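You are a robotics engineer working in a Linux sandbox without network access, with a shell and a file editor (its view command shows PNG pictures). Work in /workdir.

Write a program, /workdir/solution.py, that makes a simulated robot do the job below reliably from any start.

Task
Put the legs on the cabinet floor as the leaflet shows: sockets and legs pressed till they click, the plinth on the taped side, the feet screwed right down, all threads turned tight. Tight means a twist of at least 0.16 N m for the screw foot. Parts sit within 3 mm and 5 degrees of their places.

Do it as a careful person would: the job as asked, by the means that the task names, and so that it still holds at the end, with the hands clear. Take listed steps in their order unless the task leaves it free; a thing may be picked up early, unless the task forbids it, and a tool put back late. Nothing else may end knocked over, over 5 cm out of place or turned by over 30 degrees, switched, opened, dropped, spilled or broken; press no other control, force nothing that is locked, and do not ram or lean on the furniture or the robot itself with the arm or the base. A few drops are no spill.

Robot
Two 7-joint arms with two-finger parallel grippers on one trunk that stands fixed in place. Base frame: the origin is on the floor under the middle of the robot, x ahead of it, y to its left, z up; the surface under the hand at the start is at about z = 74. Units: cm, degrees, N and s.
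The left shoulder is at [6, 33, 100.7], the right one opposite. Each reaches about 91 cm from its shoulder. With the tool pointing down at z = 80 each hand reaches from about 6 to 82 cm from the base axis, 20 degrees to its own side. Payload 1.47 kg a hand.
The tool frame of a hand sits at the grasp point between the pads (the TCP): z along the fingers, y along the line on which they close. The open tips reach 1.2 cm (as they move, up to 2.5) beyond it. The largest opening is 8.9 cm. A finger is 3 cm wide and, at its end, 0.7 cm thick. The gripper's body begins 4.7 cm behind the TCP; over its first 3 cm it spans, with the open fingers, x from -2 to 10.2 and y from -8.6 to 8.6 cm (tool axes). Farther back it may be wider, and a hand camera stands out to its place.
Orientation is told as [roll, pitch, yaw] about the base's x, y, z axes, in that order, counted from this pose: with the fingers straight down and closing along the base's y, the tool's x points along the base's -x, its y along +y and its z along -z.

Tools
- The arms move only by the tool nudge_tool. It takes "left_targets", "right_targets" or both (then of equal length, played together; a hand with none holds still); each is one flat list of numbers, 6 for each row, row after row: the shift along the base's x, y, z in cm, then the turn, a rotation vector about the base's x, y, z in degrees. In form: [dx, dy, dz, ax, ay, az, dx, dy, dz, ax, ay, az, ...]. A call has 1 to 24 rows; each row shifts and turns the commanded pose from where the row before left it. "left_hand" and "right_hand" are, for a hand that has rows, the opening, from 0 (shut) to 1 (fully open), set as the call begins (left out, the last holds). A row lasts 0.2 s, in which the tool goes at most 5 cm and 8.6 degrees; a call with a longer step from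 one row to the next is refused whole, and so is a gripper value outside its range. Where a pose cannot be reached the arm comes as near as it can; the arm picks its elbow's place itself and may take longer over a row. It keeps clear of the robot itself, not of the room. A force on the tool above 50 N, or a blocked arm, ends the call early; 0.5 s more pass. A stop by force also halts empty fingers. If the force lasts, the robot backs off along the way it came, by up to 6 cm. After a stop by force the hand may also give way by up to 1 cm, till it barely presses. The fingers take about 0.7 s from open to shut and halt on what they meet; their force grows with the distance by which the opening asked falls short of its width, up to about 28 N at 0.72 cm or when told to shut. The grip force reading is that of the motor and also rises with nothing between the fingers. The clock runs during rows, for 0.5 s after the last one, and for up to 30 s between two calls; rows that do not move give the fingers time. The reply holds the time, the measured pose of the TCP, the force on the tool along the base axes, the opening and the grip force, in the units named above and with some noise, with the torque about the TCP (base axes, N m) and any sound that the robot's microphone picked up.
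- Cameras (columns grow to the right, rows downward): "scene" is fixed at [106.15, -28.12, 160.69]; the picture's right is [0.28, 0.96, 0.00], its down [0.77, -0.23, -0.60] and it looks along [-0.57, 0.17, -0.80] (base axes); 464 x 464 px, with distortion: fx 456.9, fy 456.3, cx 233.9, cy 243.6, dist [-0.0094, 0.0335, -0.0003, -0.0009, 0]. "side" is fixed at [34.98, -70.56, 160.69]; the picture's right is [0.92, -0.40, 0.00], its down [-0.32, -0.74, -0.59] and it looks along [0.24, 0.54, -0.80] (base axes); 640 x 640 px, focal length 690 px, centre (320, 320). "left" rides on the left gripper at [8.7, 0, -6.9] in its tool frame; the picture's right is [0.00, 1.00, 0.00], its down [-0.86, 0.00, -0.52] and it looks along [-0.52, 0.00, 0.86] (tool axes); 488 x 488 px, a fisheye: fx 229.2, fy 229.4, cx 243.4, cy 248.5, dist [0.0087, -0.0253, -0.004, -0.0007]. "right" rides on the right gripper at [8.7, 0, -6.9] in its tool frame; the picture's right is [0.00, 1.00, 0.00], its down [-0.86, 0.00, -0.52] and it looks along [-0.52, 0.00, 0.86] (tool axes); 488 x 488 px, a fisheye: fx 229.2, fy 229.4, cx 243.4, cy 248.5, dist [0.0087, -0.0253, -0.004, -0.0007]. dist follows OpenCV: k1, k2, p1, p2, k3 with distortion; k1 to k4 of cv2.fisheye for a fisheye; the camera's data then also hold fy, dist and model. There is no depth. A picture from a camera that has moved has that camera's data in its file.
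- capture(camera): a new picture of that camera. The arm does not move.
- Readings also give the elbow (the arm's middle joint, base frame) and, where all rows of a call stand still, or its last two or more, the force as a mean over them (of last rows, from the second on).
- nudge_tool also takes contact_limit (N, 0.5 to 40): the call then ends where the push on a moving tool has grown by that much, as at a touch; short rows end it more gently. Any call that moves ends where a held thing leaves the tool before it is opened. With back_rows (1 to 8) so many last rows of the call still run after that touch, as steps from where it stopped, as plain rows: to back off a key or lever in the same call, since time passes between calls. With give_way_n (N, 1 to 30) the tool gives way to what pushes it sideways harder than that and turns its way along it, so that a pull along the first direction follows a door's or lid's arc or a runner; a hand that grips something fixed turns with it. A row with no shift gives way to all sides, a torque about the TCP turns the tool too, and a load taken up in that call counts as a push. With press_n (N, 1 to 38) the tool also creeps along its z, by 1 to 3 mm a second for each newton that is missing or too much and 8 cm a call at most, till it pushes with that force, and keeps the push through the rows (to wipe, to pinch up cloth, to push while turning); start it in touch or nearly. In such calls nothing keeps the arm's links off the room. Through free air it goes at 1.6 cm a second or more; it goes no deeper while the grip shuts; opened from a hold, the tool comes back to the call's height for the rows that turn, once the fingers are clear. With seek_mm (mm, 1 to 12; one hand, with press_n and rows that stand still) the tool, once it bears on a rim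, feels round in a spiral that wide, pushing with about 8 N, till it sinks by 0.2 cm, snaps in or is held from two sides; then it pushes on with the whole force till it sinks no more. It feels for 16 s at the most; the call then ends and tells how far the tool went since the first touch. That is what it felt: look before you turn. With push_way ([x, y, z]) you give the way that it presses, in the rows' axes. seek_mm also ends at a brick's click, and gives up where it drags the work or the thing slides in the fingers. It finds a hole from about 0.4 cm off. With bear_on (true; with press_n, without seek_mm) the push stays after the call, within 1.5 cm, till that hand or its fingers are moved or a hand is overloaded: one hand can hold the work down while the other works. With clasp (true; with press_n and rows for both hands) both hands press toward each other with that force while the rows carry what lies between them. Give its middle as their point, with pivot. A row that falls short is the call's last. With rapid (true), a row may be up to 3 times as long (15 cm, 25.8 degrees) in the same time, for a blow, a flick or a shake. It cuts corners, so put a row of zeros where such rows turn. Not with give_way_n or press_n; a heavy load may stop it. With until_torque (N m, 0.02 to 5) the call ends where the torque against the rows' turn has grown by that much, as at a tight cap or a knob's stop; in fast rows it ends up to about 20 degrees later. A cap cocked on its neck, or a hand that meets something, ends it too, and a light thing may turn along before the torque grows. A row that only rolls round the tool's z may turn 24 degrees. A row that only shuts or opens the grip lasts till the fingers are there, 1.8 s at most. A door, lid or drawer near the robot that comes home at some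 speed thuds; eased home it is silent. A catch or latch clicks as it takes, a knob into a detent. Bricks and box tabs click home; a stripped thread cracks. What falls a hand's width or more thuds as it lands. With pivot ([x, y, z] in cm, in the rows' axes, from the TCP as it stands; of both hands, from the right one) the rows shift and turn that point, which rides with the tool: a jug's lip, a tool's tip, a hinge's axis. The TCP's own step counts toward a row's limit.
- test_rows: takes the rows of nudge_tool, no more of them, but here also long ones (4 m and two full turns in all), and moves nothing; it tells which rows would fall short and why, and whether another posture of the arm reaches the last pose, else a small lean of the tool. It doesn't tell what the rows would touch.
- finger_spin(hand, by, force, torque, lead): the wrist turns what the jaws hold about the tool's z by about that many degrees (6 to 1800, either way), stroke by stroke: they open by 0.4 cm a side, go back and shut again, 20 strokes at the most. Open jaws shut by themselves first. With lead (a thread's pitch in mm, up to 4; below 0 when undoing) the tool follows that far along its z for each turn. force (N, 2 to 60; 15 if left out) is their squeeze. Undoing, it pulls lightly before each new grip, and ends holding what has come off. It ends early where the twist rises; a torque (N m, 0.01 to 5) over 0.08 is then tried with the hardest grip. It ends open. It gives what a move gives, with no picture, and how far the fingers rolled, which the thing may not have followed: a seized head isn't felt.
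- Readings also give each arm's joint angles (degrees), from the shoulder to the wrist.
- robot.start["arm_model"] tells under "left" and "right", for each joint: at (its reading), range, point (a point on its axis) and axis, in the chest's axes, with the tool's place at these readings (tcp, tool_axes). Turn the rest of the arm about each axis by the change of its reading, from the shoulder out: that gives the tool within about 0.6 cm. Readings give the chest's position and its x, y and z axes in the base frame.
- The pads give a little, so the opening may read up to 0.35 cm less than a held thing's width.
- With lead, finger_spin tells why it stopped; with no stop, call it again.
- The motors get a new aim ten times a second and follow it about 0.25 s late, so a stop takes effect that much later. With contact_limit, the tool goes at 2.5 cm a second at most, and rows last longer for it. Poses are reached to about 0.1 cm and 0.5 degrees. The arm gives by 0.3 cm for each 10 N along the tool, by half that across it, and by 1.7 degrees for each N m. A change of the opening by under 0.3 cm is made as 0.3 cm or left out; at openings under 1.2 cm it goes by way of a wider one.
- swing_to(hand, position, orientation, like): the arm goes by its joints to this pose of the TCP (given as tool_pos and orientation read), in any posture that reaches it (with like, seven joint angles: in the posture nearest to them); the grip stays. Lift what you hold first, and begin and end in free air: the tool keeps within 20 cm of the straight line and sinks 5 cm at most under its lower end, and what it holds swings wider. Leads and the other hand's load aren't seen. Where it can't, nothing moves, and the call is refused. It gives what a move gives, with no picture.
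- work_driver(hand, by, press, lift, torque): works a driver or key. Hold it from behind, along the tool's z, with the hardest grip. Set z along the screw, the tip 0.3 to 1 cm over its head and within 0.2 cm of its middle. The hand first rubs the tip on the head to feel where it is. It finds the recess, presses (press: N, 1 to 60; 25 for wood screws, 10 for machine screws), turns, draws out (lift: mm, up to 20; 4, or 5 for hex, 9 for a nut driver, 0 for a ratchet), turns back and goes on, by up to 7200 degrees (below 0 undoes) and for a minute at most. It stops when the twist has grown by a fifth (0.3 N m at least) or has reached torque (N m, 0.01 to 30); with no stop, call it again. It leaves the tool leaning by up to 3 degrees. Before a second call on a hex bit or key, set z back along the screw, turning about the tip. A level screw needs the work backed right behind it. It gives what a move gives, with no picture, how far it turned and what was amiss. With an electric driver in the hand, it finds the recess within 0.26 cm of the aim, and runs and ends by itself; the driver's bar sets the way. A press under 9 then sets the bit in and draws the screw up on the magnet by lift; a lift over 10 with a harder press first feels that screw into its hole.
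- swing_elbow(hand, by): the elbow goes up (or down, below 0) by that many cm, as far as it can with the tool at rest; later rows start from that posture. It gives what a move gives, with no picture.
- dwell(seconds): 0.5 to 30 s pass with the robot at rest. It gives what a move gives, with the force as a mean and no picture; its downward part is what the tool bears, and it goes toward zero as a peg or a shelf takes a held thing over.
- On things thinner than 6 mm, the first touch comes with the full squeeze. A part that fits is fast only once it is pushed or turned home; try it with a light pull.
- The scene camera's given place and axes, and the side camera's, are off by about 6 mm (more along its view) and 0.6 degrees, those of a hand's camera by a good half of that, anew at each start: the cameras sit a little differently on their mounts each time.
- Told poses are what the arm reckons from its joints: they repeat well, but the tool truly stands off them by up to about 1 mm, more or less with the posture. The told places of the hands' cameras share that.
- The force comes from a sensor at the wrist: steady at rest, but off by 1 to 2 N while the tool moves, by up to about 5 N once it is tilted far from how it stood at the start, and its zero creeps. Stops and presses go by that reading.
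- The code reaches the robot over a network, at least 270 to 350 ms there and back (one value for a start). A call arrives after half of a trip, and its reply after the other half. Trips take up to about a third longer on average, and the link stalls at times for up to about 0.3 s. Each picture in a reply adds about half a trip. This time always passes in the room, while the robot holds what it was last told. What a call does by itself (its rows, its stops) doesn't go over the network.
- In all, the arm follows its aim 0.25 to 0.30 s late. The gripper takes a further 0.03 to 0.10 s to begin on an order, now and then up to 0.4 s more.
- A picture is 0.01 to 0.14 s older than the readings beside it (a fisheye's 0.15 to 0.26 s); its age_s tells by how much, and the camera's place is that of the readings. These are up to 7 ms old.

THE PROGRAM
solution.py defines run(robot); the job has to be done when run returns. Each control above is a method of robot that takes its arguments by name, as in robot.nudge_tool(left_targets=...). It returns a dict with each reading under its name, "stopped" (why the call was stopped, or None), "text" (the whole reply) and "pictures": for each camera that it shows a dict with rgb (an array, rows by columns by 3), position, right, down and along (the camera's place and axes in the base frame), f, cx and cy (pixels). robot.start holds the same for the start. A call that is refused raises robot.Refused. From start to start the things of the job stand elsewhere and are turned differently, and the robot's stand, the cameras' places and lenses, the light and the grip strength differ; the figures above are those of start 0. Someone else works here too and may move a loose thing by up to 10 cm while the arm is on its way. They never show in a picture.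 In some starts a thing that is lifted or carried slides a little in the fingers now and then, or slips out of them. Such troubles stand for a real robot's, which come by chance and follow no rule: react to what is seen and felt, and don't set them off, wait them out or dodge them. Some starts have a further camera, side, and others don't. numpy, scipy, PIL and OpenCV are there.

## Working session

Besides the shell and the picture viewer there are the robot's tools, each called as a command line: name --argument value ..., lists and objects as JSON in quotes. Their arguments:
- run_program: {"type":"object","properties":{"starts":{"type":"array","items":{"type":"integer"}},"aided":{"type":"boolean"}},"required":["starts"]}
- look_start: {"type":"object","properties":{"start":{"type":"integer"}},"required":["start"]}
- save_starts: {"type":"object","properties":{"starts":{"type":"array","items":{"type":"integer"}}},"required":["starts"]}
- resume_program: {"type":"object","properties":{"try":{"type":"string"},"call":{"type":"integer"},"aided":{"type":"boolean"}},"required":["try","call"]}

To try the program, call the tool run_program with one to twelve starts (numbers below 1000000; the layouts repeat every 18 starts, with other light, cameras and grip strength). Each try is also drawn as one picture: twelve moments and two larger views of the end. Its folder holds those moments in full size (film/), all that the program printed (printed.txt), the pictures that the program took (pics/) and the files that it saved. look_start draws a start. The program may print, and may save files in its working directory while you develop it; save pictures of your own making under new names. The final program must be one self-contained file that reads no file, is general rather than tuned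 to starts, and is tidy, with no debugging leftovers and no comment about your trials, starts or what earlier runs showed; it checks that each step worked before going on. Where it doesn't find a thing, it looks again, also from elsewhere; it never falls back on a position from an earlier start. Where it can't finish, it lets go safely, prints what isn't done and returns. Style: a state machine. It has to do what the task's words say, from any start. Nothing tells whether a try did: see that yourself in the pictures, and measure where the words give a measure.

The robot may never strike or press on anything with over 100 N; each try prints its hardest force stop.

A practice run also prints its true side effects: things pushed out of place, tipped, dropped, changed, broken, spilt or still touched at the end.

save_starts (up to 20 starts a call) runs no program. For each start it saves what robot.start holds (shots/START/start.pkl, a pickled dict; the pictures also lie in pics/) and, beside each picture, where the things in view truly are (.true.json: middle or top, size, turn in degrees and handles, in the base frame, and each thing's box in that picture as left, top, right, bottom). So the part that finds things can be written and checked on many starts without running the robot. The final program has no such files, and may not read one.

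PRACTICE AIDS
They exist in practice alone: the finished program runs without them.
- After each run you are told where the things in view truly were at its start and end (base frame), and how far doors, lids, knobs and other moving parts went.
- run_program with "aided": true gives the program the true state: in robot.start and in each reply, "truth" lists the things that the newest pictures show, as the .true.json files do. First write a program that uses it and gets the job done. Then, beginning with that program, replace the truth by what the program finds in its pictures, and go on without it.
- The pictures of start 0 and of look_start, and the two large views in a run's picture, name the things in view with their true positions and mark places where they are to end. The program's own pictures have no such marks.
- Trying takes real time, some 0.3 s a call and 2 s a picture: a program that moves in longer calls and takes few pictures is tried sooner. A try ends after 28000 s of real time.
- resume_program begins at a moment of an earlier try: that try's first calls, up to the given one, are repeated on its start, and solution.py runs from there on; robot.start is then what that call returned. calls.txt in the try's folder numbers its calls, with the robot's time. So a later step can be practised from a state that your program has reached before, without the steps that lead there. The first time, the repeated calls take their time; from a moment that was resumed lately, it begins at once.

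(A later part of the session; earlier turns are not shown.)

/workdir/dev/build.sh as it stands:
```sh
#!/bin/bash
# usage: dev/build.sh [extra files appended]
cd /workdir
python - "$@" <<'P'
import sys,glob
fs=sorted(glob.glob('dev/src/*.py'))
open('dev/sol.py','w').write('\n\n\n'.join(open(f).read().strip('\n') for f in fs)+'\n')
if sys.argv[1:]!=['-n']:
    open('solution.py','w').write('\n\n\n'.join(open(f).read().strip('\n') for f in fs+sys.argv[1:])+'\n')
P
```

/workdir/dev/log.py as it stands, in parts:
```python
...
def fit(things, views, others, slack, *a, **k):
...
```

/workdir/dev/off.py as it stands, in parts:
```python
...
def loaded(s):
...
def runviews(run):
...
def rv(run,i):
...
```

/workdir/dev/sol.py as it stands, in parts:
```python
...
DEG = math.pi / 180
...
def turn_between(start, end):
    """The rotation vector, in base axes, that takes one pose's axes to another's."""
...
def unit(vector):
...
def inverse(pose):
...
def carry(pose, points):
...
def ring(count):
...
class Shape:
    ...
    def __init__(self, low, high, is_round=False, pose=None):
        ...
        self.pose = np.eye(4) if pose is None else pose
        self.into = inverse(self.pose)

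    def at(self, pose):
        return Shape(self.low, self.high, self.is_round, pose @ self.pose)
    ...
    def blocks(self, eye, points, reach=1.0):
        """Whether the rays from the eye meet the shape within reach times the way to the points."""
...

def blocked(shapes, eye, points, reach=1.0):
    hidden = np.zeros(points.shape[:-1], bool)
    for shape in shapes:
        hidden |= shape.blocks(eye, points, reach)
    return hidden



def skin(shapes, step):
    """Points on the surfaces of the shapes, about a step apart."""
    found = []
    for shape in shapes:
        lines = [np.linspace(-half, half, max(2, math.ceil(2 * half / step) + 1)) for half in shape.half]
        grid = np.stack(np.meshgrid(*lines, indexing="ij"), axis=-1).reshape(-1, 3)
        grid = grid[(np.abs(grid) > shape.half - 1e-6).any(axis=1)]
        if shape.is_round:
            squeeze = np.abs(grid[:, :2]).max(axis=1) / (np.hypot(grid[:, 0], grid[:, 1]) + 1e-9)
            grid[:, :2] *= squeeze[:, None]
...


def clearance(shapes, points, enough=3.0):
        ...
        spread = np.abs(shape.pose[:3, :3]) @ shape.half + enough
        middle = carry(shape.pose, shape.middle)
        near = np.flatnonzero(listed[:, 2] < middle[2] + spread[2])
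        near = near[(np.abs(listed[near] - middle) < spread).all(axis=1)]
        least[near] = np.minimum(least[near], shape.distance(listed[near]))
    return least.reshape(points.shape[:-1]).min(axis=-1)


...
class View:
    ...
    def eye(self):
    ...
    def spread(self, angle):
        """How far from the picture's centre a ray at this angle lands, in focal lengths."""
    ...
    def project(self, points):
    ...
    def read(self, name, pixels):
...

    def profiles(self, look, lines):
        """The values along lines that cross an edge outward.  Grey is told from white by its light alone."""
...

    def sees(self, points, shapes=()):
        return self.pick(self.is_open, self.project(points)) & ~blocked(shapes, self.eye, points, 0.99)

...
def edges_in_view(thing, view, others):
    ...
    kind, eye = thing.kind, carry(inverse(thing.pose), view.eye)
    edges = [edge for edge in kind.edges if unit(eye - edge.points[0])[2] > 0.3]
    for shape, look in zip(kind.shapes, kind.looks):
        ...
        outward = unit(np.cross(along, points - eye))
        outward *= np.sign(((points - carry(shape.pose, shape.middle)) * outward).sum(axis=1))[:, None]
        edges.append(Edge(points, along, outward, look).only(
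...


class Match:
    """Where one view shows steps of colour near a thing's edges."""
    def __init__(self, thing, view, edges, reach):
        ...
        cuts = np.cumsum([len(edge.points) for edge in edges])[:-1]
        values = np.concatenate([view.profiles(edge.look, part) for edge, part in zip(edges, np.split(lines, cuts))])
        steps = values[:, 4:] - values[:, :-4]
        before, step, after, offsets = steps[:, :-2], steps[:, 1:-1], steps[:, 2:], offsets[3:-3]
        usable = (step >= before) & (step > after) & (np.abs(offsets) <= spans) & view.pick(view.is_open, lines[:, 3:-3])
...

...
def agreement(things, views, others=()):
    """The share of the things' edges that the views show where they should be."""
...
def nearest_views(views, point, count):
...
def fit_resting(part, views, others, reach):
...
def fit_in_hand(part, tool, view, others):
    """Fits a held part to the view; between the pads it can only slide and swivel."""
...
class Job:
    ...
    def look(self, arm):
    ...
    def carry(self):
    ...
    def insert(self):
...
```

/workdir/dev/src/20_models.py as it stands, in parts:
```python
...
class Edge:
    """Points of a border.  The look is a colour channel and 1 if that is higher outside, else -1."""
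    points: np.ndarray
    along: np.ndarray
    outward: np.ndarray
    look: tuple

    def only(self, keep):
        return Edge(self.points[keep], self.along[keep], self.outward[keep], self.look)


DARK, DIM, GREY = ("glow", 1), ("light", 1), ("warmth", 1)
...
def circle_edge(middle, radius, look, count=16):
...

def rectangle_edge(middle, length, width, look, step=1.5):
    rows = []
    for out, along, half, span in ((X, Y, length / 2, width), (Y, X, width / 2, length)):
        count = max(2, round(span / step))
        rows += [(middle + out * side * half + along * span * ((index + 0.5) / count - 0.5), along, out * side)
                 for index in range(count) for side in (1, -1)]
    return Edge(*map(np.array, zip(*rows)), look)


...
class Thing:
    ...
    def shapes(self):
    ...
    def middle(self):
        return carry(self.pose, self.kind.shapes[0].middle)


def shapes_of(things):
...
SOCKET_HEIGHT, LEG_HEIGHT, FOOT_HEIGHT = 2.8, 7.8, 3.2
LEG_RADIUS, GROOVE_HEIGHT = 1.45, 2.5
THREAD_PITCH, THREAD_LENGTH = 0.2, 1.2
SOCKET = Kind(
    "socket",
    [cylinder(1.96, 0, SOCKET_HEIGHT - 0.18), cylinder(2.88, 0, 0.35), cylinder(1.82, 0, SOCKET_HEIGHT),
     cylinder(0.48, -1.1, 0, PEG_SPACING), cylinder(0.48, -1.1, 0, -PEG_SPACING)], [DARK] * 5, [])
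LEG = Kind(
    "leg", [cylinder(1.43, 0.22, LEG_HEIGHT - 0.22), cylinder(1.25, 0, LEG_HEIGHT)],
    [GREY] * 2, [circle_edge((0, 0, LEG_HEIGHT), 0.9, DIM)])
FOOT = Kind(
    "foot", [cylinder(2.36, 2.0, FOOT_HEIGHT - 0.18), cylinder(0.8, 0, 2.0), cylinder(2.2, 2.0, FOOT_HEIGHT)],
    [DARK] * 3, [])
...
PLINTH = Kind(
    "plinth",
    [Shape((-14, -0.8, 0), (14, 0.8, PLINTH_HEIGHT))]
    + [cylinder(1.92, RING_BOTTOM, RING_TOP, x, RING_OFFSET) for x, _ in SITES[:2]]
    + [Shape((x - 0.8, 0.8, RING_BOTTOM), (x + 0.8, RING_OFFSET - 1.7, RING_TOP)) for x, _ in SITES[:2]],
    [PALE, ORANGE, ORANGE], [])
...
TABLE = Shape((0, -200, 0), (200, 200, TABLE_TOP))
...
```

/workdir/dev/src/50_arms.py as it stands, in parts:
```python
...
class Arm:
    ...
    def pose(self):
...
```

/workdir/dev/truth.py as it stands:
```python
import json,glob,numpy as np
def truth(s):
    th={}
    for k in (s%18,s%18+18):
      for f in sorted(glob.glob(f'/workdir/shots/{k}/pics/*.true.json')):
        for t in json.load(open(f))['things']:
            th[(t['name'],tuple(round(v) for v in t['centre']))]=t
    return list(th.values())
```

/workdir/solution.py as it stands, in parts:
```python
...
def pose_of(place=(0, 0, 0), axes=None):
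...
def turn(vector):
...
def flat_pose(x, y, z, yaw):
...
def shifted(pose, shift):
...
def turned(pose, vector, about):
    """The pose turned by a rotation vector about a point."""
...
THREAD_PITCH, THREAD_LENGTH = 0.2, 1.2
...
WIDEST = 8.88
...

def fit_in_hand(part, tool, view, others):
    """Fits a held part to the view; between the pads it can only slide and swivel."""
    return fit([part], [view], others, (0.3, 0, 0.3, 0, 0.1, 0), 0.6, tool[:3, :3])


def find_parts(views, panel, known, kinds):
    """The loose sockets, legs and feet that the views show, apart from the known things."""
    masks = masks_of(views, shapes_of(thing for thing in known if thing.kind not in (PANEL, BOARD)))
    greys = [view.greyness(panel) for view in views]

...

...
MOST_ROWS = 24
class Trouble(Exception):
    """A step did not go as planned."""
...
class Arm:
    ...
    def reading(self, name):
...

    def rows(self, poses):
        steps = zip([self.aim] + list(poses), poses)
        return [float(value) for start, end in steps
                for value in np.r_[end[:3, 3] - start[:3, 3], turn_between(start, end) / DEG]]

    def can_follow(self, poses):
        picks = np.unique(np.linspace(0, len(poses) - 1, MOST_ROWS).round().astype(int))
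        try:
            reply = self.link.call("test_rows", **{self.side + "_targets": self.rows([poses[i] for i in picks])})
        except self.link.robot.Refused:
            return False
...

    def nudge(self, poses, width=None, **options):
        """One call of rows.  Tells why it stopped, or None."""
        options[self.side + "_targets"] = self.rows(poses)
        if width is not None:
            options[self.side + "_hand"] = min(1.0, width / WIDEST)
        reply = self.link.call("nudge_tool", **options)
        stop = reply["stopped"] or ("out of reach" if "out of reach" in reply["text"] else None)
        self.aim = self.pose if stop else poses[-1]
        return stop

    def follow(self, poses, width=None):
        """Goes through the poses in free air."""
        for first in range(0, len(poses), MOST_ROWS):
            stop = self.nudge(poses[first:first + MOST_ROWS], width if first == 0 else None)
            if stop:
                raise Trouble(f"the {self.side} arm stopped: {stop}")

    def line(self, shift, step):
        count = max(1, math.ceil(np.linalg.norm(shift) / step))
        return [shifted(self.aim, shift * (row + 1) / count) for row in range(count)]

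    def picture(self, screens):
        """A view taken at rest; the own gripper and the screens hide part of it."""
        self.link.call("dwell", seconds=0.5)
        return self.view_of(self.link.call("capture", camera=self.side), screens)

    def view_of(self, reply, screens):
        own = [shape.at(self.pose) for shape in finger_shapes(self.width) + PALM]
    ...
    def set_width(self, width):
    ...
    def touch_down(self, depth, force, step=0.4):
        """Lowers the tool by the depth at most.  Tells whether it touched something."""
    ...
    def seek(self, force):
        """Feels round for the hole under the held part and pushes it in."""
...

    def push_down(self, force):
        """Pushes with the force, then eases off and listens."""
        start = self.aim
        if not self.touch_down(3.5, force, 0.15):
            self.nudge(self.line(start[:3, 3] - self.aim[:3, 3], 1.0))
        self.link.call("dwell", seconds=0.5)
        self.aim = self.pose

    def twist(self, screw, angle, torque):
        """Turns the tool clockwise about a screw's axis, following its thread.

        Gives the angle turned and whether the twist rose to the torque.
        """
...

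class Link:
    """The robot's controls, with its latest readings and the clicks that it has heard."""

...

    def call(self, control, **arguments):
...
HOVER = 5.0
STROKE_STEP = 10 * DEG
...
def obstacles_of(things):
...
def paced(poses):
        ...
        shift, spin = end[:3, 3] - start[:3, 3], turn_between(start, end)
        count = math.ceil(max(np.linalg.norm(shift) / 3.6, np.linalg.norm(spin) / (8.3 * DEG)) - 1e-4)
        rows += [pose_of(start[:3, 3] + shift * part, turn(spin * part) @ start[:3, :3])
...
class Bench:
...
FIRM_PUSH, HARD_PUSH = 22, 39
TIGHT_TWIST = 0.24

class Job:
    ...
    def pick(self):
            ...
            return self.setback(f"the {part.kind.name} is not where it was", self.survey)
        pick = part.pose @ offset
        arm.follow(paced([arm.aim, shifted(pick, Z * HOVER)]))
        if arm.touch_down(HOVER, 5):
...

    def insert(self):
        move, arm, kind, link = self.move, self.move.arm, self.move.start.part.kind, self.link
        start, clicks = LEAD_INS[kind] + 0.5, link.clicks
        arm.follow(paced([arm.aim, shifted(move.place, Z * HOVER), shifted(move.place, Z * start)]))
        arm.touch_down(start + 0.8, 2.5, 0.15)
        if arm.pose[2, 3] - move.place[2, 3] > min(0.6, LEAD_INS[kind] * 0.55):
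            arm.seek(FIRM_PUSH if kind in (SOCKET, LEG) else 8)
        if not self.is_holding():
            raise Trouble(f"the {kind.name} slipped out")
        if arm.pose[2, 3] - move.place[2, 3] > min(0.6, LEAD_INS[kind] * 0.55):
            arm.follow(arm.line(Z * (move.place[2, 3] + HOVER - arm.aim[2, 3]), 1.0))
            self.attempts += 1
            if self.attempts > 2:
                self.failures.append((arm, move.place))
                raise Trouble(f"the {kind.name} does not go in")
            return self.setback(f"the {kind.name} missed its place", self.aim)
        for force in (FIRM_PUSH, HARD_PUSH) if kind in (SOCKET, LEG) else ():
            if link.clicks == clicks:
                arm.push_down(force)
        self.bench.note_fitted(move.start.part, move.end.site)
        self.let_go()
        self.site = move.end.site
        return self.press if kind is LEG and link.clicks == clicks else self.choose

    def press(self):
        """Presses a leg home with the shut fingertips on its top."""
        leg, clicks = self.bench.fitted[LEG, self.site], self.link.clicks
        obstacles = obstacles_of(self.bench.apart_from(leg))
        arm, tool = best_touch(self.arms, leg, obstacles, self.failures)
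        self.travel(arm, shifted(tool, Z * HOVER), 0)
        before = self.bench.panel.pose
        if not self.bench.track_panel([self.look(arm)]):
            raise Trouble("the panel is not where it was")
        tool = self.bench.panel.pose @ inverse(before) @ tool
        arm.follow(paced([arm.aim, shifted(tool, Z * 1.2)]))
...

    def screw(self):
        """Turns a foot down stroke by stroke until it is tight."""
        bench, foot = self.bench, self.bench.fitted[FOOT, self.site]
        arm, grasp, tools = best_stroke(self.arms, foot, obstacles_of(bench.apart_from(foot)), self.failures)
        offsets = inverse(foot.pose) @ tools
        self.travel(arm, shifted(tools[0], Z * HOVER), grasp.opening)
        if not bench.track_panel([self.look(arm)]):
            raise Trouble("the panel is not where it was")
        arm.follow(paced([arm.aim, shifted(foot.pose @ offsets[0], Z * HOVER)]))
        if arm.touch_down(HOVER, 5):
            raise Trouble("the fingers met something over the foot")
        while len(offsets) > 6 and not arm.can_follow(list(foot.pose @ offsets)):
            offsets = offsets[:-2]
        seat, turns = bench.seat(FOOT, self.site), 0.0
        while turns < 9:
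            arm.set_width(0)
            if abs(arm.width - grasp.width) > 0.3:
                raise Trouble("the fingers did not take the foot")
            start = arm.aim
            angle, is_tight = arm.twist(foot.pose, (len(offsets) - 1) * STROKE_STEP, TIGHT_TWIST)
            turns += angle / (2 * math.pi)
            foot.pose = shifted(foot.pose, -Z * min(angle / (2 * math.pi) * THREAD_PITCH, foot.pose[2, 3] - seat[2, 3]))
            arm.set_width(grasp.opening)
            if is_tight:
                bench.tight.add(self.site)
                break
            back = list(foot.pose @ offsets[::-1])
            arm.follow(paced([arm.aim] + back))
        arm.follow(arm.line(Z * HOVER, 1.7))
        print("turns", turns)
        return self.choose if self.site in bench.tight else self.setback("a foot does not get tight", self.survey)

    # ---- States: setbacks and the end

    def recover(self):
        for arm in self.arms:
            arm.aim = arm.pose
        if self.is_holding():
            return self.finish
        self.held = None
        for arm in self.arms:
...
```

```bash
cd /workdir; cat > dev/ed.py <<'EOF'
def sub(f,a,b):
    import glob
    f=glob.glob(f'/workdir/dev/src/{f}*.py')[0] if not f.endswith('.py') else f
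    s=open(f).read(); assert s.count(a)==1,(f,a[:60],s.count(a)); open(f,'w').write(s.replace(a,b))
def between(f,a,z,b):
    """replace from the start of a up to (not including) z"""
    import glob
    f=glob.glob(f'/workdir/dev/src/{f}*.py')[0] if not f.endswith('.py') else f
    s=open(f).read(); assert s.count(a)==1,(f,a[:60],s.count(a)); i=s.index(a); j=s.index(z,i+1) if z else len(s); open(f,'w').write(s[:i]+b+s[j:])
EOF
python - <<'P'
import sys; sys.path.insert(0,'dev')
from ed import *
sub('10','''        self.into = inverse(self.pose)
''','''        self.into = inverse(self.pose)
        self.centre, self.radius = carry(self.pose, self.middle), math.hypot(*self.half)
''')
between('10','def blocked(','def skin(','''def blocked(shapes, eye, points, reach=1.0):
    """Whether the rays from the eye meet any of the shapes within reach times the way to the points."""
    hidden = np.zeros(points.shape[:-1], bool)
    for shape in shapes:
        hidden |= shape.blocks(eye, points, reach)
    return hidden


def near_sight(shapes, eye, target, radius):
    """Those of the shapes that may hide something within the radius of the target."""
    way = target - eye
    centres = np.array([shape.centre for shape in shapes]).reshape(-1, 3) - eye
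    misses = np.linalg.norm(centres - np.clip(centres @ way / (way @ way), 0, 1)[:, None] * way, axis=1)
    return [shape for shape, miss in zip(shapes, misses) if miss < shape.radius + radius]


''')
sub('10','''        middle = carry(shape.pose, shape.middle)
        near = np.flatnonzero(listed[:, 2] < middle[2] + spread[2])
        near = near[(np.abs(listed[near] - middle) < spread).all(axis=1)]
''','''        near = np.flatnonzero(listed[:, 2] < shape.centre[2] + spread[2])
        near = near[(np.abs(listed[near] - shape.centre) < spread).all(axis=1)]
''')
sub('20','''    """Points of a border.  The look is a colour channel and 1 if that is higher outside, else -1."""
    points: np.ndarray
    along: np.ndarray
    outward: np.ndarray
    look: tuple
''','''    """Points of a border.  The look is a colour channel and 1 if that is higher outside, else -1."""
    points: np.ndarray
    along: np.ndarray
    outward: np.ndarray
    look: tuple

    def facing(self, eye):
        """The part of an edge drawn on a face whose face is turned toward the eye."""
        return self.only((np.cross(self.outward, self.along) * unit(eye - self.points)).sum(axis=1) > 0.3)
''')
sub('20','''rows += [(middle + out * side * half + along * span * ((index + 0.5) / count - 0.5), along, out * side)
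                 for index in range(count) for side in (1, -1)]''','''rows += [(middle + out * half + along * span * ((index + 0.5) / count - 0.5), along, out)
                 for index in range(count)]''')
sub('20','''    for out, along, half, span in ((X, Y, length / 2, width), (Y, X, width / 2, length)):
        count = max(2, round(span / step))
''','''    for out, half, span in ((X, length / 2, width), (Y, width / 2, length), (-X, length / 2, width), (-Y, width / 2, length)):
        along, count = np.cross(Z, out), max(2, round(span / step))
''')
sub('20','''def rectangle_edge(''','''def groove_edges(radius, height, look, count=20):
    rim = ring(count)
    return [Edge(rim * radius + Z * (height + 0.06 * side), np.cross(Z, rim) * -side, np.tile(Z * side, (count, 1)), look)
            for side in (1, -1)]


def rectangle_edge(''')
sub('20','[circle_edge((0, 0, LEG_HEIGHT), 0.9, DIM)])','[circle_edge((0, 0, LEG_HEIGHT), 0.9, DIM)] + groove_edges(1.43, GROOVE_HEIGHT, DIM))')
sub('20','return carry(self.pose, self.kind.shapes[0].middle)','return carry(self.pose, self.kind.shapes[0].centre)')
sub('30','edges = [edge for edge in kind.edges if unit(eye - edge.points[0])[2] > 0.3]','''others = near_sight(others, view.eye, thing.middle, kind.shapes[0].radius + 2)
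    edges = [edge.facing(eye) for edge in kind.edges]''')
sub('30','points - carry(shape.pose, shape.middle)','points - shape.centre')
between('30','    def profiles(','    def sees(','''    def steps(self, look, lines):
        """The steps of colour along lines that cross an edge outward.

        Grey plastic is a little bluer than the white panel, and may be lighter or darker than it.
        """
        values = self.read(look[0], lines) * look[1]
        steps = values[:, 4:] - values[:, :-4]
        if look is GREY:
            light = np.log(self.read("light", lines) + 0.2)
            on_wood = values[:, len(values[0]) // 2:].max(axis=1, keepdims=True) > 0.22
            return np.where(on_wood, steps, 1.5 * steps + 0.3 * np.abs(light[:, 4:] - light[:, :-4]))
        return steps

''')
sub('30','''        values = np.concatenate([view.profiles(edge.look, part) for edge, part in zip(edges, np.split(lines, cuts))])
        steps = values[:, 4:] - values[:, :-4]
''','''        steps = np.concatenate([view.steps(edge.look, part) for edge, part in zip(edges, np.split(lines, cuts))])
''')
P
dev/build.sh -n; cat > dev/t7.py <<'EOF'
from off import *
MID={SOCKET:(0,0,0.85),LEG:(0,0,3.9),FOOT:(0,0,1.6),PLINTH:(0,2.8,3.4)}
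NM={SOCKET:'leg socket',LEG:'cabinet leg',FOOT:'screw foot',PLINTH:'plinth board'}
def err(v,p):
    c=carry(p.pose,MID[p.kind]); t=min((t for t in v.d['truth'] if t['name']==NM[p.kind]),key=lambda t:math.dist(t['centre'],c))
    return c-t['centre'],t
def oth(v): return shapes_of(t for t in v.things if t is not v.part)
if __name__=='__main__':
  run='010_start6'; L,_=runviews(run)
  for i,d in enumerate(L):
    if d['tag'] in('aim','pick'):
        v=rv(run,i); p=v.part; b=p.pose
        if p.kind is not LEG and d['tag']=='pick': continue
        a0=agreement([p],[v],oth(v))
        if d['tag']=='aim': a=fit_in_hand(p,d['tool'],v,oth(v))
        else: a=fit_resting(p,[v],oth(v)+[TABLE],0.7)
        print(i,d['tag'],p.kind.name,'%.2f %.2f'%(a0,a),'moved',(d['tool'][:3,:3].T@(p.pose[:3,3]-b[:3,3])).round(2),(turn_between(b,p.pose)/DEG).round(1),'err',err(v,p)[0].round(2))
        if p.kind is LEG and d['tag']=='aim':
            p.pose=b; ms=[Match(p,v,[e.facing(carry(inverse(b),v.eye))],0.3) for e in LEG.edges[1:]]
            print('    groove',[ (np.median(m.misses()).round(2),m.weights.mean().round(2)) for m in ms])
EOF
cd dev; python t7.py; python t2.py
```

```text
17 aim socket 0.94 0.90 moved [0.05 0.   0.02] [-0.   0.2  0. ] err [-0.02 -0.01  0.11]
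19 aim socket 0.52 0.62 moved [0.02 0.   0.1 ] [-0.  -0.3 -0. ] err [-0.09  0.    0.05]
21 aim socket 0.48 0.56 moved [0.09 0.   0.03] [-0.  -0.4 -0. ] err [ 0.04  0.04 -0.  ]
23 aim socket 0.52 0.52 moved [-0.01 -0.   -0.02] [ 0.  -1.8  0. ] err [0.01 0.   0.07]
24 pick leg 0.68 0.80 moved [ 0.01 -0.25  0.  ] [0.  0.  0.3] err [-0.02  0.11  0.03]
25 aim leg 0.51 0.52 moved [-0.06  0.    0.05] [0. 0. 0.] err [ 0.04 -0.06  0.15]
    groove [(np.float64(-5.14), np.float32(0.89)), (np.float64(3.88), np.float32(0.88))]
26 pick leg 0.26 0.79 moved [-0.09 -0.35 -0.12] [-0.   0.  -0.4] err [-0.18  0.03  0.03]
41 pick leg 0.33 0.72 moved [0.03 0.63 0.04] [ 0.  -0.   0.8] err [-0.17  0.02  0.03]
42 aim leg 0.25 0.75 moved [ 0.34  0.   -0.11] [ 0.5 -2.4 -0. ] err [0.23 0.1  0.27]
    groove [(np.float64(1.97), np.float32(1.0)), (np.float64(-3.39), np.float32(0.88))]
43 pick leg 0.82 0.79 moved [ 0.1  -0.05 -0.  ] [0. 0. 0.] err [0.02 0.05 0.  ]
44 aim leg 0.57 0.69 moved [-0.19  0.   -0.06] [-1.3  2.1  0. ] err [0.04 0.07 0.22]
    groove [(np.float64(-2.39), np.float32(0.93)), (np.float64(0.75), np.float32(1.0))]
45 pick leg 0.83 0.86 moved [-0.04 -0.06  0.  ] [0. 0. 0.] err [-0.08  0.02  0.  ]
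46 aim leg 0.48 0.59 moved [-0.34 -0.    0.05] [ 2.2  2.7 -0. ] err [-0.13  0.08 -0.  ]
    groove [(np.float64(-3.31), np.float32(1.0)), (np.float64(1.21), np.float32(0.97))]
47 pick leg 0.86 0.88 moved [ 0.03 -0.01  0.  ] [0. 0. 0.] err [-0.05 -0.03  0.  ]
48 aim leg 0.56 0.77 moved [ 0.02 -0.   -0.03] [ 0.6 -2.7 -0. ] err [-0.11 -0.04  0.09]
    groove [(np.float64(-3.42), np.float32(0.93)), (np.float64(1.81), np.float32(0.97))]
50 aim plinth 0.74 0.77 moved [-0.01 -0.   -0.03] [0.6 0.  0. ] err [-0.05  0.09  0.08]
52 aim foot 0.68 0.94 moved [ 0.01  0.   -0.02] [-1.2  2.  -0. ] err [-0.28 -0.16 -0.21]
55 aim foot 0.60 0.63 moved [ 0.02 -0.    0.07] [ 0.1 -0.5 -0. ] err [-0.05  0.03 -0.11]
58 aim foot 0.93 0.94 moved [ 0.   -0.    0.06] [ 0.7 -1.2  0. ] err [0.05 0.03 0.1 ]
61 aim foot 0.99 0.99 moved [0.   0.   0.03] [-0.   0.1  0. ] err [-0.11  0.06 -0.06]
2 16.7s 13 [] [0.07 0.02]  l0.07/0.76<75,-15> l0.11/0.74 l0.11/0.76 l0.13/0.73
4 17.2s 13 [] [0.14 0.05]  l0.18/0.86<58,63> l0.15/0.84 l0.14/0.76 l0.18/0.80
5 14.1s 13 [] [0.18 0.3 ]  f0.34/0.98 l0.22/0.79<72,-18> l0.09/0.78 l0.07/0.75 l0.09/0.79
8 15.0s 13 [] [0.12 0.14]  l0.15/0.74<15,17> l0.11/0.72 l0.09/0.73 l0.08/0.72
9 16.2s 13 [] [0.14 0.04]  l0.15/0.74<-268,2> l0.20/0.78 l0.23/0.79 l0.17/0.76 f0.12/0.94<6,-158>
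10 17.0s 13 [] [0.03 0.07]  l0.10/0.82<86,-4> l0.09/0.79 l0.07/0.80 l0.10/0.83
11 16.5s 13 [] [0.08 0.16]  l0.09/0.78 l0.05/0.78 l0.06/0.75 l0.05/0.70
17 15.6s 13 [] [0.1  0.08]  l0.13/0.76<-269,1> f0.11/0.89<-175,23> l0.10/0.77 l0.10/0.67 l0.11/0.75
32 15.2s 13 [] [0.05 0.09]  l0.19/0.77<-194,76> l0.03/0.81 l0.01/0.77 l0.02/0.76
49 15.3s 13 [] [0.05 0.11]  l0.10/0.72<76,-14> l0.10/0.71 l0.05/0.76 l0.05/0.74
```

```bash
cd /workdir/dev; python - <<'P'
from t7 import *
def prof(v,p):
    rim=ring(40)*1.44; eye=carry(inverse(p.pose),v.eye)
    f=(rim*unit(eye-Z*2.5)).sum(1)>0.75*(rim*unit(eye-Z*2.5)).sum(1).max()
    hs=np.arange(1.8,3.3,0.02); l=v.read('light',v.project(carry(p.pose,rim[f]+hs[:,None,None]*Z))).mean(1)
    d=1-l/np.median(l); k=d>d.max()/2
    return '%.2f w%.2f d%.2f'%(np.average(hs[k],weights=d[k]),k.sum()*0.02,d.max())
for i in (24,25,43,44,45,46,47,48):
    v=rv('010_start6',i); print(i,prof(v,v.part))
for s in (2,4,10,49):
    V,th=loaded(s)
    for p in [t for t in th if t.kind is LEG][:4]:
        q=Thing(LEG,p.pose)
        print(s,round(p.pose[2,2]),[prof(v,q)[:4] for v in nearest_views(V,p.middle,4)])
P
```

```text
24 2.84 w0.26 d0.34
25 2.72 w0.18 d0.52
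43 2.20 w0.32 d0.05
44 2.72 w0.34 d0.29
45 2.37 w0.40 d0.05
46 2.76 w0.34 d0.30
47 2.26 w0.36 d0.05
48 2.84 w0.34 d0.28
2 0 ['2.60', '2.75', '2.86', '2.58']
2 1 ['1.91', '2.10', '2.08', '2.08']
2 1 ['2.49', '2.70', '2.78', '2.00']
2 1 ['2.08', '3.08', '2.59', '2.03']
4 0 ['2.59', '2.60', '2.76', '2.81']
4 1 ['1.89', '2.08', '1.85', '1.87']
4 1 ['2.72', '2.33', '2.70', '1.85']
4 1 ['1.89', '1.97', '1.85', '2.31']
10 0 ['2.61', '2.67', '2.77', '2.65']
10 1 ['2.76', '1.90', '2.21', '1.89']
10 1 ['2.83', '2.06', '2.49', '2.81']
10 1 ['3.00', '2.41', '2.78', '2.85']
49 0 ['2.80', '2.74', '2.65', '2.67']
49 1 ['2.18', '1.87', '2.78', '1.87']
49 1 ['1.99', '1.97', '2.81', '2.79']
49 1 ['2.78', '2.39', '2.76', '1.90']
```

```bash
cd /workdir; python - <<'P'
import sys; sys.path.insert(0,'dev')
from ed import *
sub('20','1.45, 2.5','1.45, 2.75')
sub('20','.sum(axis=1) > 0.3)','.sum(axis=1) > 0.45)')
sub('20','height + 0.06 * side','height + 0.08 * side')
P
dev/build.sh -n; cd dev; python t7.py | grep -A1 leg; python t2.py
```

```text
24 pick leg 0.90 1.00 moved [-0.01 -0.09 -0.  ] [0.  0.  0.1] err [-0.04 -0.04  0.03]
25 aim leg 0.90 0.90 moved [ 0.01 -0.   -0.02] [0. 0. 0.] err [0.02 0.02 0.21]
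    groove [(np.float64(0.41), np.float32(0.85)), (np.float64(-0.96), np.float32(1.0))]
26 pick leg 0.38 0.79 moved [-0.03 -0.31 -0.04] [ 0.   0.  -0.8] err [-0.08  0.05  0.03]
41 pick leg 0.28 0.75 moved [0.09 0.66 0.12] [0.  0.  0.6] err [-0.08  0.03  0.03]
42 aim leg 0.17 0.72 moved [ 0.18 -0.    0.23] [-0.5  2.5  0. ] err [0.24 0.11 0.09]
    groove [(np.float64(3.59), np.float32(0.33)), (np.float64(0.74), np.float32(0.09))]
43 pick leg 0.91 0.91 moved [ 0.1  -0.05 -0.  ] [0. 0. 0.] err [0.02 0.05 0.  ]
44 aim leg 0.65 0.72 moved [-0.02 -0.    0.13] [-0.1  0.2 -0. ] err [0.05 0.08 0.04]
    groove [(np.float64(0.01), np.float32(1.0)), (np.float64(-1.24), np.float32(0.99))]
45 pick leg 0.94 0.97 moved [-0.03 -0.06  0.  ] [0. 0. 0.] err [-0.08  0.02  0.  ]
46 aim leg 0.62 0.73 moved [-0.02 -0.    0.08] [0.3 0.3 0. ] err [-0.04  0.02 -0.02]
    groove [(np.float64(-0.77), np.float32(1.0)), (np.float64(-0.66), np.float32(1.0))]
47 pick leg 0.96 1.00 moved [ 0.04 -0.01  0.  ] [0. 0. 0.] err [-0.03 -0.02  0.  ]
48 aim leg 0.71 0.80 moved [-0.1  0.   0.1] [-0.1  0.5  0. ] err [-0.01 -0.02 -0.04]
    groove [(np.float64(-1.01), np.float32(1.0)), (np.float64(-0.16), np.float32(0.95))]
2 16.2s 13 [] [0.08 0.02]  l0.07/0.82<75,-15> l0.11/0.83 l0.12/0.85 l0.13/0.79
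4 16.4s 13 [] [0.14 0.05]  l0.18/0.89<58,63> l0.16/0.84
5 15.0s 13 [] [0.18 0.3 ]  f0.34/0.98 l0.20/0.88<72,-18> l0.06/0.81 l0.09/0.85
8 15.7s 13 [] [0.12 0.14]  l0.15/0.81<15,17> l0.11/0.79 l0.09/0.81 l0.08/0.80
9 16.4s 13 [] [0.14 0.04]  l0.15/0.78<-268,2> l0.17/0.82 f0.12/0.94<6,-158>
10 16.7s 13 [] [0.04 0.07]  l0.11/0.87<86,-4>
11 16.8s 13 [] [0.08 0.16]  l0.06/0.82 l0.05/0.78
17 15.2s 13 [] [0.1  0.08]  l0.13/0.79<-269,1> f0.11/0.89<-175,23> l0.11/0.83 l0.10/0.75 l0.11/0.83
32 16.1s 13 [] [0.04 0.09]  l0.14/0.82<-194,76>
49 16.4s 13 [] [0.05 0.11]  l0.11/0.81<76,-14> l0.11/0.79 l0.05/0.84 l0.05/0.82
```

```bash
cd /workdir; python - <<'P'
import sys; sys.path.insert(0,'dev')
from ed import *
between('40','def fit_in_hand(','def find_parts(','''def fit_in_hand(part, tool, view, others):
    """Fits a held part to the view; between the pads it can only slide and swivel."""
    slid = Thing(part.kind, part.pose)
    score = fit([part], [view], others, (0.1, 0, 0.1, 0, 0.005, 0), 0.3, tool[:3, :3])
    if fit([slid], [view], others, (0.5, 0, 0.5, 0, 0.15, 0), 1.0, tool[:3, :3]) > score + 0.15:
        part.pose = slid.pose


''')
between('50','    def rows(','    def can_follow(','''    def rows(self, poses):
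        """Rounded steps from the aim through the poses, each of which makes up for the rounding before it."""
        rows, pose = [], self.aim
        for goal in poses:
            shift, spin = (goal[:3, 3] - pose[:3, 3]).round(2), (turn_between(pose, goal) / DEG).round(1)
            pose = pose_of(pose[:3, 3] + shift, turn(spin * DEG) @ pose[:3, :3])
            rows += shift.tolist() + spin.tolist()
        return rows

''')
between('50','    def nudge(','    def line(','''    def nudge(self, poses, width=None, **options):
        """Sets the opening and goes through the poses.  Tells why it stopped, or None."""
        if width is not None:
            options[self.side + "_hand"] = min(1.0, width / WIDEST)
        for first in range(0, len(poses), MOST_ROWS):
            batch = poses[first:first + MOST_ROWS]
            reply = self.link.call("nudge_tool", **{self.side + "_targets": self.rows(batch)}, **options)
            options.pop(self.side + "_hand", None)
            stop = reply["stopped"] or ("out of reach" if "out of reach" in reply["text"] else None)
            self.aim = self.pose if stop else batch[-1]
            if stop:
                return stop
        return None

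    def follow(self, poses, width=None, **options):
        """Goes through the poses in free air."""
        stop = self.nudge(poses, width, **options)
        if stop:
            raise Trouble(f"the {self.side} arm stopped: {stop}")

''')
sub('50','''        self.link.call("dwell", seconds=0.5)
        return self.view_of(''','''        self.link.call("dwell", seconds=0.5)
        if math.dist(self.aim[:3, 3], self.pose[:3, 3]) > 0.2 or np.linalg.norm(turn_between(self.aim, self.pose)) > DEG:
            self.aim = self.pose
        return self.view_of(''')
between('50','    def push_down(','class Link','''    def push_down(self, force):
        """Pushes with the force, then eases off and listens."""
        if not self.touch_down(3.5, force, 0.15):
            self.nudge(paced([self.aim, self.pose]))
        self.link.call("dwell", seconds=0.5)

    def twist(self):
        """The clockwise torque that the tool exerts about the vertical."""
        return -self.reading("torque")[2]


''')
between('80','    def insert(self):','    def press(self):','''    def insert(self):
        move, arm, kind, link = self.move, self.move.arm, self.move.start.part.kind, self.link
        start, clicks = LEAD_INS[kind] + 0.5, link.clicks

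        def is_in():
            return arm.pose[2, 3] - move.place[2, 3] < min(0.6, LEAD_INS[kind] * 0.55) or link.clicks > clicks

        arm.follow(paced([arm.aim, shifted(move.place, Z * HOVER), shifted(move.place, Z * start)]))
        arm.touch_down(start + 1.0, 7, 0.25)
        if self.is_holding() and not is_in():
            arm.seek(FIRM_PUSH if kind in CLICKING else 8)
        if not self.is_holding():
            raise Trouble(f"the {kind.name} slipped out")
        if not is_in():
            arm.follow(arm.line(Z * (move.place[2, 3] + HOVER - arm.aim[2, 3]), 1.0))
            self.attempts += 1
            return self.setback(f"the {kind.name} missed its place", self.aim if self.attempts < 3 else self.put_back)
        for force in (FIRM_PUSH, HARD_PUSH) if kind in CLICKING else ():
            if link.clicks == clicks:
                arm.push_down(force)
        self.site = move.end.site
        self.bench.note_fitted(move.start.part, self.site)
        self.let_go()
        return self.press if kind is LEG and link.clicks == clicks else self.choose

    def put_back(self):
        move = self.move
        self.failures.append((move.arm, move.place))
        move.place = move.pick
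        self.go(move.arm, shifted(move.place, Z * HOVER), None)
        self.set_down()
        return self.survey

''')
between('80','    def screw(self):','    # ---- States: setbacks','''    def screw(self):
        """Turns a foot down stroke by stroke, with a light push, until the twist rises."""
        bench, foot = self.bench, self.bench.fitted[FOOT, self.site]
        arm, grasp, tools = best_stroke(self.arms, foot, obstacles_of(bench.apart_from(foot)), self.failures)
        offset, stroke = inverse(foot.pose) @ tools[0], (len(tools) - 1) * STROKE_STEP
        is_upright = tools[0][2, 2] < -0.999
        self.travel(arm, shifted(tools[0], Z * HOVER), grasp.opening)
        if not bench.track_panel([self.look(arm)]):
            raise Trouble("the panel is not where it was")
        arm.follow(paced([arm.aim, shifted(foot.pose @ offset, Z * HOVER)]))
        if arm.touch_down(HOVER, 5):
            raise Trouble("the fingers met something over the foot")

        def arc(start, end, step, sink=0.0):
            """Tool poses from one clockwise angle round the foot to another, sinking on the way."""
            parts = np.linspace(0, 1, math.ceil(abs(end - start) / step) + 1)[1:]
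            return [foot.pose @ flat_pose(0, 0, -sink * part ** 0.5, -start - (end - start) * part) @ offset for part in parts]

        while stroke > 60 * DEG and not arm.can_follow(arc(0, stroke, STROKE_STEP)):
            stroke -= 2 * STROKE_STEP
        fast = (20 if is_upright else 8) * DEG
        for _ in range(math.ceil(8 * 2 * math.pi / stroke)):
            height = foot.pose[2, 3] - bench.seat(FOOT, self.site)[2, 3]
            sink = min(height, stroke / (2 * math.pi) * THREAD_PITCH)
            step, slack = fast if height > sink + 0.04 else 8 * DEG, arm.twist()
            start = arm.aim
            stop = arm.nudge([arm.aim] * 3 + arc(0, stroke, step, sink + 0.15), 0, until_torque=0.15, rapid=step > 8.5 * DEG)
            if abs(arm.width - grasp.width) > 0.3:
                raise Trouble("the fingers did not take the foot")
            angle = min(stroke, (-turn_between(start, arm.aim)[2] + 0.1) % (2 * math.pi) - 0.1)
            foot.pose = shifted(foot.pose, -Z * sink * angle / stroke)
            for _ in range(20 if stop else 0):
                if arm.twist() - slack > TIGHT_TWIST:
                    bench.tight.add(self.site)
                    break
                angle += 2 * DEG
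                arm.nudge([turned(arm.aim, -Z * 2 * DEG, foot.pose[:3, 3])] * 3)
            if self.site in bench.tight:
                break
            arm.follow([arm.aim] * 3 + arc(angle, 0, fast), grasp.opening, rapid=is_upright)
        arm.set_width(grasp.opening)
        arm.follow(arm.line(Z * HOVER, 1.7))
        return self.choose if self.site in bench.tight else self.setback("a foot does not get tight", self.survey)

''')
sub('80','''        if self.is_holding():
            return self.finish
''','''        if self.is_holding():
            return self.put_back
''')
sub('80','TIGHT_TWIST = 0.24','TIGHT_TWIST = 0.23\nCLICKING = (SOCKET, LEG)')
sub('80','''        pick = part.pose @ offset
        arm.follow(paced([arm.aim, shifted(pick, Z * HOVER)]))''','''        pick = move.pick = part.pose @ offset
        arm.follow(paced([arm.aim, shifted(pick, Z * HOVER)]))''')
sub('60','''        count = math.ceil(max(np.linalg.norm(shift) / 3.6, np.linalg.norm(spin) / (8.3 * DEG)) - 1e-4)''','''        count = math.ceil(max(np.linalg.norm(shift) / 3.6, np.linalg.norm(spin) / (8.3 * DEG)) - 1e-4)''')
P
cat > dev/rep.py <<'EOF'
"""usage: rep.py RUN [grep-states] : compact report of a run's trace"""
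import sys,re,glob
def lines(run): return open(f'/workdir/runs/{run}/trace.txt').read().split('\n')
def short(l,q=False):
    if not q: l=re.sub(r' q \[.*?\]','',l)
    l=l.replace(',','').replace('the force on the tool changed by as much as was asked','TOUCH').replace('it sank and bears again or is held from two sides','SANK').replace('the torque grew by the amount asked','TORQUE')
    l=re.sub(r'; the commanded pose.*?(?= the (left|right) tool went| heard|$)','',l); l=re.sub(r'stopped in row (\d+) \(\w+ hand\):',r'r\1',l); l=re.sub(r'the \w+ tool went since the first touch:','went',l)
    return re.sub(r'^ +',' ',l)
if __name__=='__main__':
    L=lines(sys.argv[1]); a,b=int(sys.argv[2]),int(sys.argv[3]); n=0
    for l in L:
        m=re.match(r'     (\d+) ',l) or re.match(r'== \w+ call (\d+)',l)
        if m: n=int(m.group(1))
        if a<=n<=b and l: print(short(l,len(sys.argv)>4)[:260])
EOF
dev/build.sh dev/log.py; python -c "import ast;ast.parse(open('solution.py').read())"
```

```text
(no output)
```

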